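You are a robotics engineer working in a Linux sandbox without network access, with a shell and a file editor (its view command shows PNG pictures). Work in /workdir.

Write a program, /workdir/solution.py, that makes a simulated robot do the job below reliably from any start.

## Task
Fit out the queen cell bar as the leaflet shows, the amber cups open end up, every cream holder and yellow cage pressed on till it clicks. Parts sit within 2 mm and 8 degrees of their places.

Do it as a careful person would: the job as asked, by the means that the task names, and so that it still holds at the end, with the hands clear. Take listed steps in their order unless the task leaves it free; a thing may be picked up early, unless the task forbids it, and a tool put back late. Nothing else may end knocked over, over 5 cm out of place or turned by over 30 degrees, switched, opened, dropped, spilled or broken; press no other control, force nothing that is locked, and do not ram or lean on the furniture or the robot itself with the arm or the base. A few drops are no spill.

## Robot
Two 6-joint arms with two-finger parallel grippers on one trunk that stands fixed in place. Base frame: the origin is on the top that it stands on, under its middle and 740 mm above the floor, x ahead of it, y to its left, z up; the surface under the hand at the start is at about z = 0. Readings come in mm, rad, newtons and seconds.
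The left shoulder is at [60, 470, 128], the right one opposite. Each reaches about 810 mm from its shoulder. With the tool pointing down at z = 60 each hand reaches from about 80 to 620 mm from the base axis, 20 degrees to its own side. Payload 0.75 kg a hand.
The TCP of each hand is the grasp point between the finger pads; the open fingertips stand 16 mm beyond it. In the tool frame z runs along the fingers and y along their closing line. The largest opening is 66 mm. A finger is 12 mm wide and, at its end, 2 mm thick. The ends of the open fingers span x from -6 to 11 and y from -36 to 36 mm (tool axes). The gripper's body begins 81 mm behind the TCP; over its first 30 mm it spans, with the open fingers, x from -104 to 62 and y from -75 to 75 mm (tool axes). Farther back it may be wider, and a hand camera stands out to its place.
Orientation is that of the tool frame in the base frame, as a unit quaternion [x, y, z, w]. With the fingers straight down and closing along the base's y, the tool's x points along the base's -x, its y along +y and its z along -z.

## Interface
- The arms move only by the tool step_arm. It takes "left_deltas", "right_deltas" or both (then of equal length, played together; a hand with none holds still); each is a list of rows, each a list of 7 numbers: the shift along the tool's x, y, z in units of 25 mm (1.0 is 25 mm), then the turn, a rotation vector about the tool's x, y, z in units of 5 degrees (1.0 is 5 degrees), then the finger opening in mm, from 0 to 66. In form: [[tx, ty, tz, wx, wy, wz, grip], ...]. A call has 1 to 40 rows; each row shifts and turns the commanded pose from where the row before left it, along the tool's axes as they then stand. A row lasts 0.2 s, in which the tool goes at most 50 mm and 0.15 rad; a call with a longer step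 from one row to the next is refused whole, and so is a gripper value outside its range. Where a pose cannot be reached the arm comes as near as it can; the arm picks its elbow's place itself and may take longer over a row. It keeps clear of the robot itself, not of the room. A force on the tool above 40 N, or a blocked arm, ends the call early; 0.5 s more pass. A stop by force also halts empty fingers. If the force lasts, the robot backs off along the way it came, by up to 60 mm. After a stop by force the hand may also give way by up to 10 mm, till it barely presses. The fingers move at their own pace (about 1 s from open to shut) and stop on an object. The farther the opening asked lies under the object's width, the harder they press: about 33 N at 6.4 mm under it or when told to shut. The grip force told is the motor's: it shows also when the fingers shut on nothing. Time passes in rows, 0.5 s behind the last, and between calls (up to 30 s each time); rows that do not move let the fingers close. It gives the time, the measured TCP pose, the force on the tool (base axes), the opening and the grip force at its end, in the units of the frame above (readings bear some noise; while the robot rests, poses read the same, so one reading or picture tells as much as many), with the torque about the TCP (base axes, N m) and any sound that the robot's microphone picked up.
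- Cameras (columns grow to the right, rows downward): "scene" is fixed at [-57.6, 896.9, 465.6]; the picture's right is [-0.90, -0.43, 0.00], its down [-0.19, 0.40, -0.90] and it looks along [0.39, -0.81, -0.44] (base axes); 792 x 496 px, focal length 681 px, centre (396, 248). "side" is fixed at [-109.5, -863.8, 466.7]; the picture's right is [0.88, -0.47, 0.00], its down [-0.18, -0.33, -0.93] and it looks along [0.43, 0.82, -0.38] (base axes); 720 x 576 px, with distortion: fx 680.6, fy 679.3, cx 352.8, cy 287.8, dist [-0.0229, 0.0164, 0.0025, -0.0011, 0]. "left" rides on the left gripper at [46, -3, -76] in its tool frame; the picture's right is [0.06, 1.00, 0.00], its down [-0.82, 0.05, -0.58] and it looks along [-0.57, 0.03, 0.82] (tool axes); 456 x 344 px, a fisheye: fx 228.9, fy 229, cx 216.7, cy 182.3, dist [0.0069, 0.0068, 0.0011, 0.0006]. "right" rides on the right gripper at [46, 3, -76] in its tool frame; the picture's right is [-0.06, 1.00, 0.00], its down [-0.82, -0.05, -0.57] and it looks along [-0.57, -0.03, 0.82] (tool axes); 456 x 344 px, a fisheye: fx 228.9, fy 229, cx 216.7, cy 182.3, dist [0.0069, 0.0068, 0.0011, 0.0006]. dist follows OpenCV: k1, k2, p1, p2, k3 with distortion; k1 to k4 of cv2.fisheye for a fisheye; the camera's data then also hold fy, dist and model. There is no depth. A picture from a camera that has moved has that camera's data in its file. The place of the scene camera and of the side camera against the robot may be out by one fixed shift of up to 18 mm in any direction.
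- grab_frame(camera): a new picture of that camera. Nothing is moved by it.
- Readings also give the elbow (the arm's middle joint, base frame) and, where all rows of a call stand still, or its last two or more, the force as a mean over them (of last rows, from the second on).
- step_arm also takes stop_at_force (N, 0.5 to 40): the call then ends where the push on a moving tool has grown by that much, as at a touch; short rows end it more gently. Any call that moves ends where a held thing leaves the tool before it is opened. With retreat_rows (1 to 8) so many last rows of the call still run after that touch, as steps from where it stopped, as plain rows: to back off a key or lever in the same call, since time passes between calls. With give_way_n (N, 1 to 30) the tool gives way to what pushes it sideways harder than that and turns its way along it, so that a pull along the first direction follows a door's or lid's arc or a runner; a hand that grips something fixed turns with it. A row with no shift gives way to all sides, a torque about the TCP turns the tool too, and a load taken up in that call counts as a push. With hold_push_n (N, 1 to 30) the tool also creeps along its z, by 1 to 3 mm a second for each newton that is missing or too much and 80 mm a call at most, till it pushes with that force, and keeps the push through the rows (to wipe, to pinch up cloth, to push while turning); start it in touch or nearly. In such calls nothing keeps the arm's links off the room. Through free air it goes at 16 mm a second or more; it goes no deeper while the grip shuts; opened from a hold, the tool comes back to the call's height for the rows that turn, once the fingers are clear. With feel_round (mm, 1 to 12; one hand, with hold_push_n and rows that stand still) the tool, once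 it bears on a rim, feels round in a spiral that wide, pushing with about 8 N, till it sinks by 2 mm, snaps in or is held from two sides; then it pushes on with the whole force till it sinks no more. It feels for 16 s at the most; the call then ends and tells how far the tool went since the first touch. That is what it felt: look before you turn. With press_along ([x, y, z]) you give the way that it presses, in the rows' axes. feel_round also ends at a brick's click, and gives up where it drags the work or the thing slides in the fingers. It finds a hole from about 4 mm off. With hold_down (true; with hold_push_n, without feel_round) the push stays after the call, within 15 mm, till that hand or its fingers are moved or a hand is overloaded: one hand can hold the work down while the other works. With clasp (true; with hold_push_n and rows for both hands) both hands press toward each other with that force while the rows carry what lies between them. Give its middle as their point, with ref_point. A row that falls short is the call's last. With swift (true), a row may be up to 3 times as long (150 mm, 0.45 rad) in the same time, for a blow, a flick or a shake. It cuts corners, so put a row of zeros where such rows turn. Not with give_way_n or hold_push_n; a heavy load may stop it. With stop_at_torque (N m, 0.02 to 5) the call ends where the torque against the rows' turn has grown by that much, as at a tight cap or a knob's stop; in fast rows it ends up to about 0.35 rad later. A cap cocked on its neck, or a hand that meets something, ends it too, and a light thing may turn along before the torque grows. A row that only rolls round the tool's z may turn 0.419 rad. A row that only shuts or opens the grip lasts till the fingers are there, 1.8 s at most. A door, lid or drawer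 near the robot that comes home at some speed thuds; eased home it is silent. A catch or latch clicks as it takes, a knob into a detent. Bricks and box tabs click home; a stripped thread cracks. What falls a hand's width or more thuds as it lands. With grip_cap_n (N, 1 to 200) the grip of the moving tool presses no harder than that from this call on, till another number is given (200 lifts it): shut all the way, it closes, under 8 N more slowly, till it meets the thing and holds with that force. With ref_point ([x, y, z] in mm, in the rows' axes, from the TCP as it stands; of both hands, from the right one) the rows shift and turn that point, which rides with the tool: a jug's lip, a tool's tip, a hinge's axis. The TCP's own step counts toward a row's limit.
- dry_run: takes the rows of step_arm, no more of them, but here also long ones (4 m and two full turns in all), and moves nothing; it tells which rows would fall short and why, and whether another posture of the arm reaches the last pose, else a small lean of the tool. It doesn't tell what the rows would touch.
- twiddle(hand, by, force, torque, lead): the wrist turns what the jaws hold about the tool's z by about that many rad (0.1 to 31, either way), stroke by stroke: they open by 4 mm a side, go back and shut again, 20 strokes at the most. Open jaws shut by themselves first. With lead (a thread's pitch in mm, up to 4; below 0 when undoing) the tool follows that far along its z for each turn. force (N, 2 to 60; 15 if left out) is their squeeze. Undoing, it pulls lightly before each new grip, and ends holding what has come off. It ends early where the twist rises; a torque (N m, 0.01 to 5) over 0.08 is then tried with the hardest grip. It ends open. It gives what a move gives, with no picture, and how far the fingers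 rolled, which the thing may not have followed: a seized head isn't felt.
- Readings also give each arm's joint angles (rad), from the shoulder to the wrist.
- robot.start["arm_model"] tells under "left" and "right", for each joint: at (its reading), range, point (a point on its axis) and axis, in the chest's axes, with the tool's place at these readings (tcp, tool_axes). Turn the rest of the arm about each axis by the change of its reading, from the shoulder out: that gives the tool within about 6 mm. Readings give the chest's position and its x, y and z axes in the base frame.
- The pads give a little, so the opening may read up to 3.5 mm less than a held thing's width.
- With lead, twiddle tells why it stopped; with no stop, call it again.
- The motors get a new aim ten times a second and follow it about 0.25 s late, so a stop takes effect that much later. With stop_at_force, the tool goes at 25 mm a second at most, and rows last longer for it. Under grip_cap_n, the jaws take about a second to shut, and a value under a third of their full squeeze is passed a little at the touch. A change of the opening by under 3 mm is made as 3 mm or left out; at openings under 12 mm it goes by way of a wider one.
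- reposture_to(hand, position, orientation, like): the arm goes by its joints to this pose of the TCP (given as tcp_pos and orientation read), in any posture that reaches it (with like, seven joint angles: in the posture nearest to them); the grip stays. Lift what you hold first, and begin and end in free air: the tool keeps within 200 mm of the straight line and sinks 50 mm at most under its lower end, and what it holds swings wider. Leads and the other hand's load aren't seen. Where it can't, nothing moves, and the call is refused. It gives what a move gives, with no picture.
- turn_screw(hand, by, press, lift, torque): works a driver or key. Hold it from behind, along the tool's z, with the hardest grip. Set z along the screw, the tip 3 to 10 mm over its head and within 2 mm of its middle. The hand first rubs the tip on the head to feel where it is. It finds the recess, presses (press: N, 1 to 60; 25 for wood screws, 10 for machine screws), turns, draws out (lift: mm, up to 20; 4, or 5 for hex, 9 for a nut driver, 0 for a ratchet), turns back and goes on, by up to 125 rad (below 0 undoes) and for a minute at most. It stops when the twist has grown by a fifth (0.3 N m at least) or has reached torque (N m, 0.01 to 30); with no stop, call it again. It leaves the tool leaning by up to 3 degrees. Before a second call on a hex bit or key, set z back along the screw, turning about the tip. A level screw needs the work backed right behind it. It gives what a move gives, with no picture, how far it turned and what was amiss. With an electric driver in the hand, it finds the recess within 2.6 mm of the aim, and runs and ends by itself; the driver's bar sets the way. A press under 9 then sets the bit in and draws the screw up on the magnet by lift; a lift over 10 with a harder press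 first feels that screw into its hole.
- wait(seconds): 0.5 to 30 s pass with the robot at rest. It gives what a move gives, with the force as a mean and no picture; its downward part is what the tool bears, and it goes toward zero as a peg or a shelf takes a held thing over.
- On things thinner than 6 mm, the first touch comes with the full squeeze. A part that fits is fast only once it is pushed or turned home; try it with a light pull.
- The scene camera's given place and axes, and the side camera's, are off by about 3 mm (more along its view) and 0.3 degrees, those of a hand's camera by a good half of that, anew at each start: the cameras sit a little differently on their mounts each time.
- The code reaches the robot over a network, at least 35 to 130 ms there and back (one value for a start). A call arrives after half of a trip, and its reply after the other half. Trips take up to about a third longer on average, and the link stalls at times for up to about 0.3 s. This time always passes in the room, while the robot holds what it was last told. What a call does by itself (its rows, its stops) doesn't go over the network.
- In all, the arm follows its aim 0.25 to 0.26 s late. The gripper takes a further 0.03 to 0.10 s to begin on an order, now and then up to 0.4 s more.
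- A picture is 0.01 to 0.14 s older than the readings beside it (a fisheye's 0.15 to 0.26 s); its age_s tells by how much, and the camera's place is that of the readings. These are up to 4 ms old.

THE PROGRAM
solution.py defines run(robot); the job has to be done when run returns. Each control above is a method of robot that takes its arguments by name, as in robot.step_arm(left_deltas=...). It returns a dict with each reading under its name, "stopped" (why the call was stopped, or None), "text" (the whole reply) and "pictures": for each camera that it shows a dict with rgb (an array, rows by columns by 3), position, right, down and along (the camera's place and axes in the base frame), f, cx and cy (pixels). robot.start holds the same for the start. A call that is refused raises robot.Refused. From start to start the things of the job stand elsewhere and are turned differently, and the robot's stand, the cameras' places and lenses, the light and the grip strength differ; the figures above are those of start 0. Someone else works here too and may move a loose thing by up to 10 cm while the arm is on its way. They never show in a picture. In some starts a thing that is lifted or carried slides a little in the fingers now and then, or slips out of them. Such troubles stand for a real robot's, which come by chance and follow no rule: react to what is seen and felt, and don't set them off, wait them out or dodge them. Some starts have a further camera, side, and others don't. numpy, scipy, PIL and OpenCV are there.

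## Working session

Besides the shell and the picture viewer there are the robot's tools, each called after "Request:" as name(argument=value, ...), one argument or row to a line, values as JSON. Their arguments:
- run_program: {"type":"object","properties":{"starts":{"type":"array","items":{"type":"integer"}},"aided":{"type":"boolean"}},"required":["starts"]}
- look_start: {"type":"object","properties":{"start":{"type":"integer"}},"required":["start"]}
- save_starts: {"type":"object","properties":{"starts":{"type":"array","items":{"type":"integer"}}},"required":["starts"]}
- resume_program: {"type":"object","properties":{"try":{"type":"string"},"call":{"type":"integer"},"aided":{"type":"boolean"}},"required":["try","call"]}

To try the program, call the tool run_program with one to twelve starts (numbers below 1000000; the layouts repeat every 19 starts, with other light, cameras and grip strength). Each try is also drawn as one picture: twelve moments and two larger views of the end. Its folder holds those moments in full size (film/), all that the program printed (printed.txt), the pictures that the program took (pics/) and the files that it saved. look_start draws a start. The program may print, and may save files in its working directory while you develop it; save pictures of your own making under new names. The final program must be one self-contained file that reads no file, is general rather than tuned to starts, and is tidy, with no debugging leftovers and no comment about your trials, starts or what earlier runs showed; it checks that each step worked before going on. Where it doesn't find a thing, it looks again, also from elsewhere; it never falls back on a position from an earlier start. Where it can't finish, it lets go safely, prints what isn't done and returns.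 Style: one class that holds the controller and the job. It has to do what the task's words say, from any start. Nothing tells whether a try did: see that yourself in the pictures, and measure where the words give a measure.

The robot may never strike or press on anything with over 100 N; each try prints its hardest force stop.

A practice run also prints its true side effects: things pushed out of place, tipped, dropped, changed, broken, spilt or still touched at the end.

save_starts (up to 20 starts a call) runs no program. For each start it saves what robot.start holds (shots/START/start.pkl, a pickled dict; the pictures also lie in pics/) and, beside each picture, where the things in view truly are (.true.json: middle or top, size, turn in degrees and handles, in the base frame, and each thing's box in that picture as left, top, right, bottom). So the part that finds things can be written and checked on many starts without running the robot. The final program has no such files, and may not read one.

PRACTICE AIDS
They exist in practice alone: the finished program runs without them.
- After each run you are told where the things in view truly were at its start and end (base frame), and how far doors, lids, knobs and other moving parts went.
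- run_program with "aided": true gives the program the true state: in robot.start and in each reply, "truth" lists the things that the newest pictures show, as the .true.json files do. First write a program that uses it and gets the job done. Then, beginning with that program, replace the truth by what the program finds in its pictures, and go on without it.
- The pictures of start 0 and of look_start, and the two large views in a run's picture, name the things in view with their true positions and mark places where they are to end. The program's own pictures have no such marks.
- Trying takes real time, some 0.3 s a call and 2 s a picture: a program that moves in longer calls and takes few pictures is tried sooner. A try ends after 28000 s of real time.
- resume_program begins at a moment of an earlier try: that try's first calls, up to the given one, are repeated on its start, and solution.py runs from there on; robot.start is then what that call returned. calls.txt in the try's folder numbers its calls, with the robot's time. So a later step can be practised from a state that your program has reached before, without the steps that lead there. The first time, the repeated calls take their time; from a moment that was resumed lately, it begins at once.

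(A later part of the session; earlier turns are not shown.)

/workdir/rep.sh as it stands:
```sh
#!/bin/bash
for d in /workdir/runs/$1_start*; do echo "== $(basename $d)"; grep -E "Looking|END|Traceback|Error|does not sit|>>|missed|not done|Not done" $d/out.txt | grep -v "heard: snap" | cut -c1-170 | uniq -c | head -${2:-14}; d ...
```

Request:
run_program(
  starts=[28,31,35,20,23,24,25,26,27,32,37,38],
  aided=true,
)

```text
start 28: the program ran to its end; ended at 2342 s after 1454 calls; force stops 0; side effects: none; picture: runs/028_start28/film.png
truly, at the start (base frame, mm): amber cell cup middle [184.0, 322.0, 12.0], turned 28.0 degrees; amber cell cup middle [170.0, 275.0, 12.0], turned -90.0 degrees; amber cell cup middle [170.0, 225.0, 12.0], turned -90.0 degrees; amber cell cup middle [122.0, 195.0, 6.0], turned 91.0 degrees; cream cup holder middle [312.0, 380.0, 8.0], turned 160.0 degrees; yellow roller cage middle [255.0, -93.0, 12.0], turned 30.0 degrees; cream cup holder middle [204.0, 265.0, 13.0], turned 3.0 degrees; yellow roller cage middle [322.0, -503.0, 12.0], turned 102.0 degrees; cream cup holder middle [312.0, 218.0, 8.0], turned -58.0 degrees; yellow roller cage middle [221.0, -351.0, 12.0], turned 155.0 degrees; cream cup holder middle [223.0, 80.0, 8.0], turned 49.0 degrees; yellow roller cage middle [246.0, -296.0, 12.0], turned -133.0 degrees; leaflet middle [488.0, 38.0, 133.0], turned -97.0 degrees; green parts board middle [200.0, 250.0, 3.0], turned -90.0 degrees; peg board middle [314.0, -323.0, 11.0], turned -87.0 degrees
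truly, at the end (base frame, mm): amber cell cup middle [150.0, -125.0, 51.0], turned 108.0 degrees; amber cell cup middle [150.0, -75.0, 51.0], turned 134.0 degrees; amber cell cup middle [150.0, 25.0, 51.0], turned -153.0 degrees; cream cup holder middle [150.0, -125.0, 42.0], turned 179.0 degrees; yellow roller cage middle [150.0, -25.0, 79.0], turned -132.0 degrees; cream cup holder middle [150.0, 25.0, 42.0], turned -17.0 degrees; yellow roller cage middle [150.0, -125.0, 79.0], turned 45.0 degrees; cream cup holder middle [150.0, -75.0, 42.0], turned -78.0 degrees; yellow roller cage middle [150.0, 25.0, 79.0], turned -134.0 degrees; cream cup holder middle [150.0, -25.0, 42.0], turned 87.0 degrees; yellow roller cage middle [150.0, -75.0, 79.0], turned 60.0 degrees; peg board middle [314.0, -323.0, 11.0], turned -87.0 degrees; green parts board middle [200.0, 250.0, 3.0], turned -90.0 degrees

start 31: the program ran to its end; ended at 1869 s after 1231 calls; force stops 0; side effects: none; picture: runs/028_start31/film.png
truly, at the start (base frame, mm): amber cell cup middle [392.0, 356.0, 7.0], turned -28.0 degrees; amber cell cup middle [182.0, 309.0, 12.0], turned -69.0 degrees; amber cell cup middle [199.0, 262.0, 12.0], turned -69.0 degrees; amber cell cup middle [307.0, 129.0, 7.0], turned 130.0 degrees; cream cup holder middle [364.0, 278.0, 8.0], turned -55.0 degrees; yellow roller cage middle [400.0, -300.0, 12.0], turned -40.0 degrees; cream cup holder middle [316.0, 337.0, 8.0], turned 114.0 degrees; yellow roller cage middle [414.0, -236.0, 12.0], turned -96.0 degrees; cream cup holder middle [255.0, 283.0, 13.0], turned -69.0 degrees; yellow roller cage middle [202.0, -314.0, 12.0], turned -73.0 degrees; cream cup holder middle [328.0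, 18.0, 8.0], turned 34.0 degrees; yellow roller cage middle [211.0, -370.0, 12.0], turned 163.0 degrees; leaflet middle [558.0, -50.0, 133.0], turned -91.0 degrees; green parts board middle [218.0, 296.0, 3.0], turned -69.0 degrees; peg board middle [310.0, -350.0, 11.0], turned -90.0 degrees
truly, at the end (base frame, mm): amber cell cup middle [250.0, 25.0, 51.0], turned -70.0 degrees; amber cell cup middle [250.0, -125.0, 51.0], turned 87.0 degrees; amber cell cup middle [250.0, -75.0, 51.0], turned 108.0 degrees; amber cell cup middle [250.0, -25.0, 51.0], turned 175.0 degrees; cream cup holder middle [250.0, -125.0, 42.0], turned -96.0 degrees; yellow roller cage middle [250.0, -125.0, 79.0], turned -162.0 degrees; cream cup holder middle [250.0, -25.0, 42.0], turned 34.0 degrees; yellow roller cage middle [250.0, 25.0, 79.0], turned 164.0 degrees; cream cup holder middle [250.0, 25.0, 42.0], turned -109.0 degrees; yellow roller cage middle [250.0, -25.0, 79.0], turned -177.0 degrees; cream cup holder middle [250.0, -75.0, 42.0], turned 94.0 degrees; yellow roller cage middle [250.0, -75.0, 79.0], turned 179.0 degrees; peg board middle [310.0, -350.0, 11.0], turned -90.0 degrees; green parts board middle [218.0, 296.0, 3.0], turned -69.0 degrees

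start 35: the program ran to its end; ended at 2105 s after 1287 calls; force stops 0; side effects: none; picture: runs/028_start35/film.png
truly, at the start (base frame, mm): amber cell cup middle [266.0, 296.0, 6.0], turned -99.0 degrees; amber cell cup middle [308.0, 261.0, 12.0], turned -96.0 degrees; amber cell cup middle [304.0, 198.0, 12.0], turned 31.0 degrees; amber cell cup middle [303.0, 127.0, 12.0], turned 0.0 degrees; cream cup holder middle [141.0, 227.0, 8.0], turned 38.0 degrees; yellow roller cage middle [300.0, -243.0, 11.0], turned -11.0 degrees; cream cup holder middle [351.0, 251.0, 13.0], turned 48.0 degrees; yellow roller cage middle [290.0, -605.0, 12.0], turned 82.0 degrees; cream cup holder middle [362.0, 205.0, 13.0], turned -96.0 degrees; yellow roller cage middle [388.0, -246.0, 12.0], turned -44.0 degrees; cream cup holder middle [329.0, 26.0, 8.0], turned 120.0 degrees; yellow roller cage middle [357.0, -178.0, 12.0], turned -76.0 degrees; green parts board middle [335.0, 233.0, 3.0], turned -96.0 degrees; leaflet middle [574.0, -104.0, 133.0], turned -94.0 degrees
truly, at the end (base frame, mm): amber cell cup middle [250.0, -175.0, 51.0], turned 116.0 degrees; amber cell cup middle [250.0, -125.0, 51.0], turned 50.0 degrees; amber cell cup middle [250.0, -75.0, 51.0], turned -108.0 degrees; amber cell cup middle [250.0, -25.0, 51.0], turned 36.0 degrees; cream cup holder middle [250.0, -125.0, 42.0], turned -32.0 degrees; yellow roller cage middle [250.0, -25.0, 79.0], turned 13.0 degrees; cream cup holder middle [250.0, -25.0, 42.0], turned -32.0 degrees; yellow roller cage middle [250.0, -175.0, 79.0], turned -103.0 degrees; cream cup holder middle [250.0, -75.0, 42.0], turned -176.0 degrees; yellow roller cage middle [250.0, -125.0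, 79.0], turned 14.0 degrees; cream cup holder middle [250.0, -175.0, 42.0], turned 60.0 degrees; yellow roller cage middle [250.0, -75.0, 79.0], turned -13.0 degrees; peg board middle [225.0, -435.0, 11.0], turned -57.0 degrees; green parts board middle [335.0, 233.0, 3.0], turned -96.0 degrees

start 20: the program ran to its end; ended at 1934 s after 1198 calls; force stops 0; side effects: none; picture: runs/028_start20/film.png
truly, at the start (base frame, mm): amber cell cup middle [279.0, 399.0, 12.0], turned -100.0 degrees; amber cell cup middle [558.0, 266.0, 7.0], turned -80.0 degrees; amber cell cup middle [262.0, 300.0, 12.0], turned -100.0 degrees; amber cell cup middle [447.0, 248.0, 7.0], turned 115.0 degrees; cream cup holder middle [322.0, 407.0, 13.0], turned 140.0 degrees; yellow roller cage middle [465.0, -151.0, 12.0], turned -60.0 degrees; cream cup holder middle [408.0, 444.0, 8.0], turned 156.0 degrees; yellow roller cage middle [424.0, -214.0, 12.0], turned 166.0 degrees; cream cup holder middle [321.0, 290.0, 13.0], turned -100.0 degrees; yellow roller cage middle [200.0, -342.0, 12.0], turned 32.0 degrees; cream cup holder middle [376.0, -55.0, 8.0], turned -54.0 degrees; yellow roller cage middle [260.0, -412.0, 11.0], turned -67.0 degrees; green parts board middle [296.0, 320.0, 3.0], turned -100.0 degrees; peg board middle [276.0, -272.0, 11.0], turned -87.0 degrees; leaflet middle [655.0, -101.0, 133.0], turned -93.0 degrees
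truly, at the end (base frame, mm): amber cell cup middle [300.0, -75.0, 52.0], turned 95.0 degrees; amber cell cup middle [300.0, 25.0, 51.0], turned -76.0 degrees; amber cell cup middle [300.0, -25.0, 52.0], turned 112.0 degrees; amber cell cup middle [300.0, 75.0, 53.0], turned 19.0 degrees; cream cup holder middle [300.0, 25.0, 42.0], turned 77.0 degrees; yellow roller cage middle [300.0, 75.0, 79.0], turned -91.0 degrees; cream cup holder middle [300.0, -75.0, 42.0], turned 15.0 degrees; yellow roller cage middle [300.0, -25.0, 79.0], turned 44.0 degrees; cream cup holder middle [300.0, 75.0, 42.0], turned -139.0 degrees; yellow roller cage middle [300.0, -75.0, 79.0], turned 95.0 degrees; cream cup holder middle [300.0, -25.0, 42.0], turned -13.0 degrees; yellow roller cage middle [300.0, 25.0, 79.0], turned -111.0 degrees; green parts board middle [296.0, 320.0, 3.0], turned -100.0 degrees; peg board middle [276.0, -272.0, 11.0], turned -87.0 degrees

start 23: the program ran to its end; ended at 2238 s after 1361 calls; force stops 0; side effects: none; picture: runs/028_start23/film.png
truly, at the start (base frame, mm): amber cell cup middle [99.0, 291.0, 7.0], turned 134.0 degrees; amber cell cup middle [241.0, 219.0, 12.0], turned -72.0 degrees; amber cell cup middle [256.0, 171.0, 12.0], turned -72.0 degrees; amber cell cup middle [235.0, 52.0, 7.0], turned -18.0 degrees; cream cup holder middle [308.0, 426.0, 8.0], turned -118.0 degrees; yellow roller cage middle [306.0, -191.0, 12.0], turned -79.0 degrees; cream cup holder middle [298.0, 237.0, 13.0], turned -72.0 degrees; yellow roller cage middle [272.0, -371.0, 11.0], turned 0.0 degrees; cream cup holder middle [313.0, 189.0, 13.0], turned -72.0 degrees; yellow roller cage middle [317.0, -349.0, 12.0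], turned 89.0 degrees; cream cup holder middle [222.0, 10.0, 8.0], turned -112.0 degrees; yellow roller cage middle [150.0, -301.0, 12.0], turned 82.0 degrees; leaflet middle [483.0, -3.0, 133.0], turned -89.0 degrees; green parts board middle [277.0, 204.0, 3.0], turned -72.0 degrees; peg board middle [210.0, -350.0, 11.0], turned -90.0 degrees
truly, at the end (base frame, mm): amber cell cup middle [150.0, -25.0, 51.0], turned -146.0 degrees; amber cell cup middle [150.0, 25.0, 51.0], turned -11.0 degrees; amber cell cup middle [150.0, -75.0, 51.0], turned 46.0 degrees; amber cell cup middle [150.0, -125.0, 51.0], turned 122.0 degrees; cream cup holder middle [150.0, -125.0, 42.0], turned -160.0 degrees; yellow roller cage middle [150.0, -75.0, 79.0], turned -61.0 degrees; cream cup holder middle [150.0, -25.0, 42.0], turned -32.0 degrees; yellow roller cage middle [150.0, -25.0, 79.0], turned 146.0 degrees; cream cup holder middle [150.0, 25.0, 42.0], turned -152.0 degrees; yellow roller cage middle [150.0, 25.0, 79.0], turned 86.0 degrees; cream cup holder middle [150.0, -75.0, 42.0], turned 168.0 degrees; yellow roller cage middle [150.0, -125.0, 79.0], turned 150.0 degrees; peg board middle [210.0, -350.0, 11.0], turned -90.0 degrees; green parts board middle [277.0, 204.0, 3.0], turned -72.0 degrees

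start 24: the program ran to its end; ended at 1973 s after 1275 calls; force stops 0; side effects: none; picture: runs/028_start24/film.png
truly, at the start (base frame, mm): amber cell cup middle [313.0, 287.0, 12.0], turned -93.0 degrees; amber cell cup middle [310.0, 238.0, 12.0], turned -93.0 degrees; amber cell cup middle [307.0, 188.0, 12.0], turned -93.0 degrees; amber cell cup middle [331.0, 94.0, 8.0], turned 81.0 degrees; cream cup holder middle [97.0, 209.0, 8.0], turned 116.0 degrees; yellow roller cage middle [388.0, -223.0, 12.0], turned 85.0 degrees; cream cup holder middle [205.0, 140.0, 8.0], turned 48.0 degrees; yellow roller cage middle [338.0, -109.0, 12.0], turned 109.0 degrees; cream cup holder middle [367.0, 184.0, 13.0], turned -93.0 degrees; yellow roller cage middle [374.0, -536.0, 12.0], turned -87.0 degrees; cream cup holder middle [366.0, -26.0, 8.0], turned 83.0 degrees; yellow roller cage middle [375.0, -317.0, 12.0], turned 108.0 degrees; green parts board middle [339.0, 211.0, 3.0], turned -93.0 degrees; leaflet middle [559.0, -32.0, 133.0], turned -99.0 degrees; peg board middle [310.0, -400.0, 11.0], turned -90.0 degrees
truly, at the end (base frame, mm): amber cell cup middle [250.0, -125.0, 51.0], turned -109.0 degrees; amber cell cup middle [250.0, -75.0, 51.0], turned -103.0 degrees; amber cell cup middle [250.0, -175.0, 51.0], turned 88.0 degrees; amber cell cup middle [250.0, -25.0, 51.0], turned -10.0 degrees; cream cup holder middle [250.0, -125.0, 42.0], turned 174.0 degrees; yellow roller cage middle [250.0, -25.0, 79.0], turned 127.0 degrees; cream cup holder middle [250.0, -175.0, 42.0], turned -53.0 degrees; yellow roller cage middle [250.0, -175.0, 79.0], turned -160.0 degrees; cream cup holder middle [250.0, -25.0,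 42.0], turned -172.0 degrees; yellow roller cage middle [250.0, -75.0, 79.0], turned 179.0 degrees; cream cup holder middle [250.0, -75.0, 42.0], turned 143.0 degrees; yellow roller cage middle [250.0, -125.0, 79.0], turned -160.0 degrees; peg board middle [310.0, -400.0, 11.0], turned -90.0 degrees; green parts board middle [339.0, 211.0, 3.0], turned -93.0 degrees

start 25: the program ran to its end; ended at 1997 s after 1297 calls; force stops 0; side effects: none; picture: runs/028_start25/film.png
truly, at the start (base frame, mm): amber cell cup middle [266.0, 254.0, 12.0], turned -57.0 degrees; amber cell cup middle [258.0, 197.0, 12.0], turned 7.0 degrees; amber cell cup middle [241.0, 145.0, 12.0], turned -170.0 degrees; amber cell cup middle [285.0, 47.0, 12.0], turned -164.0 degrees; cream cup holder middle [482.0, 279.0, 8.0], turned 136.0 degrees; yellow roller cage middle [408.0, -96.0, 12.0], turned 72.0 degrees; cream cup holder middle [298.0, 187.0, 13.0], turned -87.0 degrees; yellow roller cage middle [398.0, -487.0, 12.0], turned -65.0 degrees; cream cup holder middle [117.0, -3.0, 8.0], turned -104.0 degrees; yellow roller cage middle [382.0, -322.0, 12.0], turned 80.0 degrees; cream cup holder middle [193.0, -138.0, 8.0], turned -162.0 degrees; yellow roller cage middle [269.0, -409.0, 12.0], turned 155.0 degrees; green parts board middle [295.0, 151.0, 3.0], turned -87.0 degrees; leaflet middle [571.0, -136.0, 133.0], turned -93.0 degrees; peg board middle [320.0, -468.0, 11.0], turned -95.0 degrees
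truly, at the end (base frame, mm): amber cell cup middle [250.0, -75.0, 51.0], turned -179.0 degrees; amber cell cup middle [250.0, -125.0, 51.0], turned -23.0 degrees; amber cell cup middle [250.0, -175.0, 51.0], turned -47.0 degrees; amber cell cup middle [250.0, -226.0, 53.0], turned 158.0 degrees; cream cup holder middle [250.0, -175.0, 42.0], turned 97.0 degrees; yellow roller cage middle [250.0, -125.0, 79.0], turned -28.0 degrees; cream cup holder middle [250.0, -75.0, 42.0], turned -107.0 degrees; yellow roller cage middle [250.0, -175.0, 79.0], turned -74.0 degrees; cream cup holder middle [250.0, -225.0, 42.0], turned 76.0 degrees; yellow roller cage middle [250.0, -225.0, 79.0], turned -76.0 degrees; cream cup holder middle [250.0, -125.0, 42.0], turned -164.0 degrees; yellow roller cage middle [250.0, -75.0, 79.0], turned 115.0 degrees; peg board middle [320.0, -468.0, 11.0], turned -95.0 degrees; green parts board middle [295.0, 151.0, 3.0], turned -87.0 degrees

start 26: the program ran to its end; ended at 2220 s after 1456 calls; force stops 0; side effects: none; picture: runs/028_start26/film.png
truly, at the start (base frame, mm): amber cell cup middle [240.0, 206.0, 12.0], turned -121.0 degrees; amber cell cup middle [226.0, 178.0, 12.0], turned 162.0 degrees; amber cell cup middle [188.0, 121.0, 12.0], turned -121.0 degrees; amber cell cup middle [434.0, -2.0, 7.0], turned 149.0 degrees; cream cup holder middle [153.0, 309.0, 8.0], turned 30.0 degrees; yellow roller cage middle [298.0, -524.0, 12.0], turned 7.0 degrees; cream cup holder middle [265.0, 132.0, 13.0], turned -121.0 degrees; yellow roller cage middle [231.0, -229.0, 12.0], turned 107.0 degrees; cream cup holder middle [239.0, 89.0, 13.0], turned -121.0 degrees; yellow roller cage middle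 [368.0, -374.0, 11.0], turned -1.0 degrees; cream cup holder middle [464.0, -224.0, 8.0], turned -148.0 degrees; yellow roller cage middle [462.0, -393.0, 12.0], turned 175.0 degrees; green parts board middle [227.0, 126.0, 3.0], turned -121.0 degrees; peg board middle [315.0, -367.0, 11.0], turned -83.0 degrees; leaflet middle [645.0, -152.0, 133.0], turned -85.0 degrees
truly, at the end (base frame, mm): amber cell cup middle [300.0, -75.0, 51.0], turned 68.0 degrees; amber cell cup middle [300.0, -125.0, 51.0], turned 0.0 degrees; amber cell cup middle [300.0, -25.0, 52.0], turned -134.0 degrees; cream cup holder middle [300.0, -175.0, 42.0], turned 108.0 degrees; yellow roller cage middle [300.0, -25.0, 79.0], turned 161.0 degrees; cream cup holder middle [300.0, -125.0, 42.0], turned -99.0 degrees; yellow roller cage middle [300.0, -75.0, 79.0], turned 5.0 degrees; cream cup holder middle [300.0, -25.0, 42.0], turned 17.0 degrees; yellow roller cage middle [300.0, -125.0, 79.0], turned -123.0 degrees; cream cup holder middle [300.0, -75.0, 42.0], turned -88.0 degrees; yellow roller cage middle [300.0, -175.0, 79.0], turned -165.0 degrees; peg board middle [315.0, -367.0, 11.0], turned -83.0 degrees; green parts board middle [227.0, 126.0, 3.0], turned -121.0 degrees

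start 27: the program ran to its end; ended at 1741 s after 1168 calls; force stops 0; side effects: none; picture: runs/028_start27/film.png
truly, at the start (base frame, mm): amber cell cup middle [261.0, 212.0, 7.0], turned 169.0 degrees; amber cell cup middle [341.0, 105.0, 12.0], turned -92.0 degrees; amber cell cup middle [339.0, 55.0, 12.0], turned -92.0 degrees; amber cell cup middle [337.0, 5.0, 12.0], turned -92.0 degrees; cream cup holder middle [460.0, 238.0, 8.0], turned -27.0 degrees; yellow roller cage middle [207.0, -334.0, 12.0], turned 122.0 degrees; cream cup holder middle [401.0, 103.0, 13.0], turned -92.0 degrees; yellow roller cage middle [338.0, -405.0, 18.0], turned -15.0 degrees; cream cup holder middle [220.0, 174.0, 8.0], turned -60.0 degrees; yellow roller cage middle [358.0, -173.0, 12.0], turned -99.0 degrees; cream cup holder middle [353.0, -120.0, 8.0], turned 175.0 degrees; yellow roller cage middle [387.0, -580.0, 12.0], turned 89.0 degrees; green parts board middle [370.0, 79.0, 3.0], turned -92.0 degrees; leaflet middle [588.0, -22.0, 133.0], turned -79.0 degrees; peg board middle [314.0, -504.0, 11.0], turned -73.0 degrees
truly, at the end (base frame, mm): amber cell cup middle [250.0, -125.0, 51.0], turned 151.0 degrees; amber cell cup middle [250.0, -75.0, 51.0], turned -110.0 degrees; amber cell cup middle [250.0, -175.0, 51.0], turned -1.0 degrees; amber cell cup middle [250.0, -225.0, 52.0], turned 48.0 degrees; cream cup holder middle [250.0, -225.0, 42.0], turned 93.0 degrees; yellow roller cage middle [250.0, -125.0, 79.0], turned 161.0 degrees; cream cup holder middle [250.0, -75.0, 42.0], turned 13.0 degrees; yellow roller cage middle [250.0, -225.0, 79.0], turned 16.0 degrees; cream cup holder middle [250.0, -125.0, 42.0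], turned -160.0 degrees; yellow roller cage middle [250.0, -175.0, 79.0], turned 163.0 degrees; cream cup holder middle [250.0, -175.0, 42.0], turned 76.0 degrees; yellow roller cage middle [250.0, -75.0, 79.0], turned 140.0 degrees; peg board middle [314.0, -504.0, 11.0], turned -73.0 degrees

start 32: the program ran to its end; ended at 2036 s after 1333 calls; force stops 0; side effects: none; picture: runs/028_start32/film.png
truly, at the start (base frame, mm): amber cell cup middle [281.0, 286.0, 12.0], turned -20.0 degrees; amber cell cup middle [296.0, 207.0, 12.0], turned -99.0 degrees; amber cell cup middle [456.0, 97.0, 7.0], turned -25.0 degrees; amber cell cup middle [383.0, 48.0, 7.0], turned -96.0 degrees; cream cup holder middle [157.0, 350.0, 8.0], turned 99.0 degrees; yellow roller cage middle [277.0, -465.0, 12.0], turned -50.0 degrees; cream cup holder middle [355.0, 197.0, 13.0], turned -99.0 degrees; yellow roller cage middle [413.0, -68.0, 12.0], turned 102.0 degrees; cream cup holder middle [454.0, 24.0, 8.0], turned 40.0 degrees; yellow roller cage middle [437.0, -335.0, 12.0], turned 176.0 degrees; cream cup holder middle [369.0, -179.0, 8.0], turned -152.0 degrees; yellow roller cage middle [371.0, -243.0, 12.0], turned -32.0 degrees; green parts board middle [322.0, 177.0, 3.0], turned -99.0 degrees; leaflet middle [631.0, -145.0, 133.0], turned -87.0 degrees; peg board middle [360.0, -400.0, 11.0], turned -90.0 degrees
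truly, at the end (base frame, mm): amber cell cup middle [300.0, -175.0, 52.0], turned -82.0 degrees; amber cell cup middle [300.0, -125.0, 51.0], turned 77.0 degrees; amber cell cup middle [300.0, -75.0, 51.0], turned -90.0 degrees; amber cell cup middle [300.0, -25.0, 51.0], turned -1.0 degrees; cream cup holder middle [300.0, -175.0, 42.0], turned -2.0 degrees; yellow roller cage middle [300.0, -75.0, 79.0], turned 96.0 degrees; cream cup holder middle [300.0, -25.0, 42.0], turned -121.0 degrees; yellow roller cage middle [300.0, -25.0, 79.0], turned -82.0 degrees; cream cup holder middle [300.0, -125.0, 42.0], turned -162.0 degrees; yellow roller cage middle [300.0, -175.0, 79.0], turned 164.0 degrees; cream cup holder middle [300.0, -75.0, 42.0], turned -73.0 degrees; yellow roller cage middle [300.0, -125.0, 79.0], turned 15.0 degrees; peg board middle [360.0, -400.0, 11.0], turned -90.0 degrees; green parts board middle [322.0, 177.0, 3.0], turned -99.0 degrees

start 37: the program ran to its end; ended at 2049 s after 1335 calls; force stops 0; side effects: none; picture: runs/028_start37/film.png
truly, at the start (base frame, mm): amber cell cup middle [210.0, 442.0, 7.0], turned -77.0 degrees; amber cell cup middle [167.0, 271.0, 12.0], turned -102.0 degrees; amber cell cup middle [179.0, 197.0, 12.0], turned 127.0 degrees; amber cell cup middle [318.0, 16.0, 7.0], turned -25.0 degrees; cream cup holder middle [330.0, 308.0, 8.0], turned 87.0 degrees; yellow roller cage middle [449.0, -396.0, 12.0], turned -2.0 degrees; cream cup holder middle [213.0, 315.0, 13.0], turned -63.0 degrees; yellow roller cage middle [443.0, -304.0, 12.0], turned 82.0 degrees; cream cup holder middle [193.0, 156.0, 11.0], turned -17.0 degrees; yellow roller cage middle [282.0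, -517.0, 12.0], turned 107.0 degrees; cream cup holder middle [402.0, 92.0, 8.0], turned -46.0 degrees; yellow roller cage middle [209.0, -235.0, 12.0], turned 103.0 degrees; leaflet middle [585.0, -20.0, 133.0], turned -95.0 degrees; green parts board middle [198.0, 279.0, 3.0], turned -63.0 degrees; peg board middle [361.0, -328.0, 11.0], turned -126.0 degrees
truly, at the end (base frame, mm): amber cell cup middle [250.0, 25.0, 51.0], turned 73.0 degrees; amber cell cup middle [250.0, -75.0, 51.0], turned 144.0 degrees; amber cell cup middle [250.0, -25.0, 52.0], turned 30.0 degrees; amber cell cup middle [250.0, -125.0, 51.0], turned 75.0 degrees; cream cup holder middle [250.0, -25.0, 42.0], turned -33.0 degrees; yellow roller cage middle [250.0, -25.0, 79.0], turned -74.0 degrees; cream cup holder middle [250.0, 25.0, 42.0], turned -125.0 degrees; yellow roller cage middle [250.0, -125.0, 79.0], turned 130.0 degrees; cream cup holder middle [250.0, -75.0, 42.0], turned -41.0 degrees; yellow roller cage middle [250.0, 25.0, 79.0], turned -21.0 degrees; cream cup holder middle [250.0, -125.0, 42.0], turned -8.0 degrees; yellow roller cage middle [250.0, -75.0, 79.0], turned -3.0 degrees; peg board middle [361.0, -328.0, 11.0], turned -126.0 degrees; green parts board middle [198.0, 279.0, 3.0], turned -63.0 degrees

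start 38: the program ran to its end; ended at 2605 s after 1580 calls; force stops 0; side effects: none; picture: runs/028_start38/film.png
truly, at the start (base frame, mm): amber cell cup middle [529.0, 314.0, 7.0], turned -157.0 degrees; amber cell cup middle [280.0, 326.0, 12.0], turned -144.0 degrees; amber cell cup middle [267.0, 255.0, 12.0], turned -161.0 degrees; amber cell cup middle [241.0, 212.0, 12.0], turned -100.0 degrees; cream cup holder middle [359.0, 495.0, 8.0], turned -147.0 degrees; yellow roller cage middle [276.0, -359.0, 12.0], turned 105.0 degrees; cream cup holder middle [276.0, 463.0, 8.0], turned -74.0 degrees; yellow roller cage middle [422.0, -8.0, 12.0], turned -56.0 degrees; cream cup holder middle [325.0, 227.0, 13.0], turned 38.0 degrees; yellow roller cage middle [443.0, -408.0, 12.0], turned 53.0 degrees; cream cup holder middle [414.0, -68.0, 8.0], turned 120.0 degrees; yellow roller cage middle [374.0, -464.0, 12.0], turned -100.0 degrees; green parts board middle [283.0, 281.0, 3.0], turned -100.0 degrees; peg board middle [360.0, -300.0, 11.0], turned -90.0 degrees; leaflet middle [642.0, 43.0, 133.0], turned -99.0 degrees
truly, at the end (base frame, mm): cream cup holder middle [450.0, 90.0, 8.0], turned 90.0 degrees; yellow roller cage middle [300.0, 25.0, 79.0], turned -158.0 degrees; cream cup holder middle [300.0, 25.0, 42.0], turned 143.0 degrees; yellow roller cage middle [450.0, 90.0, 45.0], turned -148.0 degrees; yellow roller cage middle [300.0, -25.0, 79.0], turned -158.0 degrees; yellow roller cage middle [300.0, -75.0, 79.0], turned -165.0 degrees; green parts board middle [283.0, 281.0, 3.0], turned -100.0 degrees
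```

```bash
cd /workdir && ./rep.sh 028 20; grep -h BIAS runs/028_*/out.txt | head -30
```

```text
== 028_start20
      1 END calls 1198 views 208 t 1934 real 1597 cpu 189 [3, 3, 3, 3] maxbias [18. 24. 30. 11. 25. 24.] rss 313
== 028_start23
      1 A cup does not sit right; it is taken up again.
      1 Looking again: no cup is where one seemed to be.
      1       >> 810 stopped in row 1 (left hand): the held thing left the tool; the commanded pose is now the measured one
      1 Looking again: stopped in row 1 (left hand): the held thing left the tool; the commanded pose is now the measured one.
      1 END calls 1361 views 265 t 2238 real 1880 cpu 293 [3, 3, 3, 3] maxbias [14. 30. 30. 14. 30. 16.] rss 329
== 028_start24
      1 END calls 1275 views 224 t 1973 real 1602 cpu 214 [3, 3, 3, 3] maxbias [12. 16. 30. 14. 30. 18.] rss 319
== 028_start25
      1 A cup does not sit right; it is taken up again.
      1 END calls 1297 views 228 t 1997 real 1637 cpu 202 [3, 3, 3, 3] maxbias [20. 24. 30. 13. 21. 29.] rss 320
== 028_start26
      1 Looking again: no holder is where one seemed to be.
      1 Looking again: a holder does not go home.
      1 Looking again: a place is out of reach.
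      1 A cup does not sit right; it is taken up again.
      1 END calls 1456 views 259 t 2220 real 1763 cpu 243 [3, 3, 3, 3] maxbias [13. 28. 30. 15. 27. 16.] rss 321
== 028_start27
      1 END calls 1168 views 204 t 1740 real 1431 cpu 180 [3, 3, 3, 3] maxbias [14. 24. 30. 10. 20. 17.] rss 312
== 028_start28
      3 A cup does not sit right; it is taken up again.
      1 END calls 1454 views 264 t 2342 real 1955 cpu 282 [3, 3, 3, 3] maxbias [14. 16. 20. 13. 14. 15.] rss 328
== 028_start31
      1 A cup does not sit right; it is taken up again.
      1 END calls 1228 views 215 t 1869 real 1491 cpu 181 [3, 3, 3, 3] maxbias [18. 30. 30. 22. 19. 29.] rss 322
== 028_start32
      1 A cup does not sit right; it is taken up again.
      1 Looking again: no cage is where one seemed to be.
      1 END calls 1333 views 240 t 2036 real 1706 cpu 227 [3, 3, 3, 3] maxbias [11. 23. 30. 12. 18. 15.] rss 301
== 028_start35
      1 A cup does not sit right; it is taken up again.
      1 END calls 1287 views 236 t 2105 real 1800 cpu 255 [3, 3, 3, 3] maxbias [ 9. 20. 30. 13. 21. 11.] rss 316
== 028_start37
      2 A cup does not sit right; it is taken up again.
      1 END calls 1335 views 237 t 2048 real 1700 cpu 219 [3, 3, 3, 3] maxbias [19. 22. 29. 21. 15. 24.] rss 302
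== 028_start38
      1 Looking again: the holder is no longer there.
      1 Looking again: a cage does not go home.
      1       >> 1117 heard: pop
      1 A cup does not sit right; it is taken up again.
      8 Looking again: no cup is where one seemed to be.
      1 Traceback (most recent call last):
      1     if s.nsurv>14: raise RuntimeError('too many surveys')
      1 RuntimeError: too many surveys
      1 END calls 1577 views 331 t 2605 real 1894 cpu 255 [3, 3, 3, 1] maxbias [11. 18. 17. 13. 12. 21.] rss 349
[629 v116] BIAS [ 17. -11.  17.  -9.  -6.  24.] off 3
[1015 v183] BIAS [  2.  24. -30.   3.  25.  -3.] off 5
[635 v130] BIAS [  0.  13. -26.   2.  15.   0.] off 2
[638 v131] BIAS [  0.  13. -26.   4.  15.   2.] off 1
[886 v178] BIAS [  1.  30. -30.  -7.  30.   4.] off 3
[728 v137] BIAS [  1. -13.  30.   0. -30.   3.] off 9
[118 v32] BIAS [  2.  18. -29.  -6.   9.   5.] off 2
[183 v50] BIAS [  4.  21. -30.  -2.   9.   4.] off 3
[591 v112] BIAS [ -1.  21. -26.   3.  14.  -5.] off 5
[645 v120] BIAS [ -2.  24. -30.   0.  21.  -6.] off 3
[1190 v211] BIAS [-20.   2.  14.  13. -10. -29.] off 5
[149 v43] BIAS [  0.  12. -28.   5.  17.  -1.] off 2
[195 v56] BIAS [ -2.  14. -27.   2.  11.   3.] off 2
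[198 v57] BIAS [ -0.  14. -27.   2.  11.   6.] off 1
[532 v109] BIAS [  6.  15. -22.  -0.   7.   5.] off 2
[727 v144] BIAS [  1.  28. -30.   4.  27.  -8.] off 5
[1406 v253] BIAS [  1.  19. -30.   2.  16.   1.] off 5
[418 v83] BIAS [ -1.  13. -26.  -1.  11.   6.] off 3
[524 v106] BIAS [  3.  24. -30.  -3.  20.  -3.] off 3
[587 v114] BIAS [  7.  20. -30.   2.  17.  -6.] off 6
[760 v146] BIAS [ -5.  15. -24.   2.  18.  -3.] off 1
[70 v18] BIAS [ -1.   0.   5.  22.  -1. -22.] off 2
[269 v61] BIAS [ -3.  14. -23.   2.  11.   0.] off 2
[619 v118] BIAS [  5.  21. -30.  -1.  16.  -6.] off 4
[981 v176] BIAS [-18.  30. -17.  16.  19. -29.] off 5
[399 v82] BIAS [  3.  20. -22.  -1.  10.   1.] off 2
[1195 v221] BIAS [ -2.  17. -22.  -1.   8. -10.] off 7
[1251 v227] BIAS [ -3.  23. -30.   1.  18.   1.] off 5
[227 v58] BIAS [ -2.  20. -30.   1.  21.  -5.] off 3
[310 v71] BIAS [ -1.  18. -29.  -3.  13.  -4.] off 3
```

```bash
cd /workdir && grep -n -E "^#|move |SEATED|Looking|sit right|>>|down |survey" runs/028_start38/out.txt | cut -c1-190 | tail -70
```

```text
103:# [558 v119] t=933 cup [270. 258.  10.] 0.40
105:[564 v121] move left lift 0.8 h-160 p-15 op27 c1.0 lean 15 -> S-25 h-180 tilt 0 c0.9
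115:[610 v127] SEATED cup -25.0 T[301 -25  53] t39 d[ 1.1  2.7 -1.5]
117:# [610 v127] t=1001 cup [243. 213.  10.] 0.36
119:[616 v129] move left lift 0.6 h-180 p-15 op27 c1.0 lean 15 -> S-75 h160 tilt 0 c1.6
137:[698 v137] SEATED cup -75.0 T[300 -75  51] t0 d[2.1 2.7 0.5]
142:[743 v151] survey ['white', 'green', 'brown'] ca375,-462(0.58) ca447,-405(0.55) ca279,-357(0.54) ca426,-6(0.53)
144:# [743 v151] t=1163 cage [ 375. -462.   10.] 0.58
146:[749 v153] move right lift 3.4 h80 p-25 op30 c4.4 lean -65 -> [ 345. -534.] h-80 tilt 0 c4.7
150:[767 v156] down [ 344.9 -533.5   34. ] [ 0. -0.  1.] lw[-0.  -0.5  0.2]
152:# [769 v156] t=1221 cage [ 344.9 -533.5   34. ] 1.00
154:[775 v158] move right lift 3.4 h-120 p-0 op37 c0.3 lean 0 -> S-75 h0 tilt 0 c0.6
161:      >> 816 heard: snap
164:[822 v163] SEATED cage -75.0 T[300 -75  79] t0 d[2.1 2.7 0. ]
166:# [822 v163] t=1291 cage [ 447. -405.   10.] 0.55
168:[828 v165] move right lift 3.2 h-127 p-25 op37 c2.3 lean -65 -> [ 507. -372.] h-80 tilt 0 c3.8
172:[847 v168] down [ 507.2 -371.6   34. ] [-0. -0.  1.] lw[-0.2 -0.4  0.4]
174:# [849 v168] t=1344 cage [ 507.2 -371.6   34. ] 1.00
176:[855 v170] move right lift 2.9 h-80 p-0 op37 c0.3 lean 0 -> S-25 h0 tilt 0 c0.5
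187:      >> 913 heard: snap
190:[919 v177] SEATED cage -25.0 T[300 -25  79] t0 d[2.1 2.7 0. ]
192:# [919 v177] t=1427 cage [ 279. -357.   10.] 0.54
194:[925 v179] move right lift 1.6 h-255 p-25 op37 c2.3 lean -65 -> [ 237. -318.] h-60 tilt 0 c3.3
198:[944 v182] down [ 237.2 -317.2   34. ] [ 0. -0.  1.] lw[-0.2 -0.8 -0.7]
200:# [946 v182] t=1485 cage [ 237.2 -317.2   34. ] 1.00
202:[952 v184] move right lift 0.8 h-80 p-0 op37 c0.5 lean 0 -> S25 h0 tilt 0 c1.4
211:      >> 997 heard: snap
214:[1003 v190] SEATED cage 25.0 T[300  25  79] t0 d[2.1 2.7 0. ]
216:# [1003 v190] t=1567 cage [426.  -6.  10.] 0.53
218:[1009 v192] move right lift 1.7 h-236 p30 op37 c1.6 lean 59 -> [453.  60.] h80 tilt 90 c4.0
222:[1030 v195] down [453.4  59.6  11.5] [-0.2 -1.   0. ] lw[-0.3  0.4 -0.5]
224:# [1032 v195] t=1615 cage [453.4  59.6  11.5] 1.00
226:[1038 v197] move right lift 0.8 h-101 p-35 op37 c2.2 lean -55 -> [453.  87.] h80 tilt 0 c2.8
230:[1066 v200] down [453.2  87.5  34. ] [ 0. -0.  1.] lw[-0.2 -0.5  1.4]
232:# [1068 v200] t=1674 cage [453.2  87.5  34. ] 1.00
235:[1082 v204] move left lift -0.7 h-100 p-0 op37 c0.3 lean 0 -> S75 h-180 tilt 0 c0.4
244:      >> 1116 heard: snap
245:Looking again: a cage does not go home.
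246:      >> 1117 heard: pop
251:[1127 v209] down [454.3  86.3  34. ] [-0.  0.  1.] lw[-1.1  0.5 -7.4]
254:A cup does not sit right; it is taken up again.
255:[1168 v221] survey ['white', 'green', 'brown'] cu302,77(2.00) ca454,86(1.00)
256:[1204 v231] survey ['white', 'green', 'brown'] cu302,77(2.00) ca454,86(1.00)
258:# [1206 v231] t=1908 cup [302.2  77.7  51.5] 2.00
263:Looking again: no cup is where one seemed to be.
264:[1260 v246] survey ['white', 'green', 'brown'] ca454,86(1.00) cu342,-393(0.12)
266:# [1262 v246] t=2033 cup [ 342. -393.   10.] 0.12
268:Looking again: no cup is where one seemed to be.
269:[1305 v258] survey ['white', 'green', 'brown'] ca454,86(1.00) cu453,93(0.08)
271:# [1307 v258] t=2108 cup [453.  93.  10.] 0.08
273:Looking again: no cup is where one seemed to be.
274:[1350 v270] survey ['white', 'green', 'brown'] ca454,86(1.00) cu381,-393(0.08)
276:# [1352 v270] t=2196 cup [ 381. -393.   10.] 0.08
278:Looking again: no cup is where one seemed to be.
279:[1395 v282] survey ['white', 'green', 'brown'] ca454,86(1.00) cu84,-672(0.10)
281:# [1397 v282] t=2272 cup [  84. -672.   10.] 0.10
283:Looking again: no cup is where one seemed to be.
284:[1442 v294] survey ['white', 'green', 'brown'] ca454,86(1.00) cu276,144(0.08)
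286:# [1444 v294] t=2357 cup [276. 144.  10.] 0.08
288:Looking again: no cup is where one seemed to be.
289:[1487 v306] survey ['white', 'green', 'brown'] ca454,86(1.00) cu381,-393(0.13)
291:# [1489 v306] t=2444 cup [ 381. -393.   10.] 0.13
293:Looking again: no cup is where one seemed to be.
294:[1532 v318] survey ['white', 'green', 'brown'] ca454,86(1.00) cu162,-675(0.06)
296:# [1534 v318] t=2522 cup [ 162. -675.   10.] 0.06
298:Looking again: no cup is where one seemed to be.
307:    self.survey(self.overview(shift), guesses=[likely_part(kind, origin + axes @ [0, y, PLATE_TOP], UP, 0.06, doubt=25.0)
311:  File "solution.py", line 1765, in survey
312:    if s.nsurv>14: raise RuntimeError('too many surveys')
314:RuntimeError: too many surveys
```

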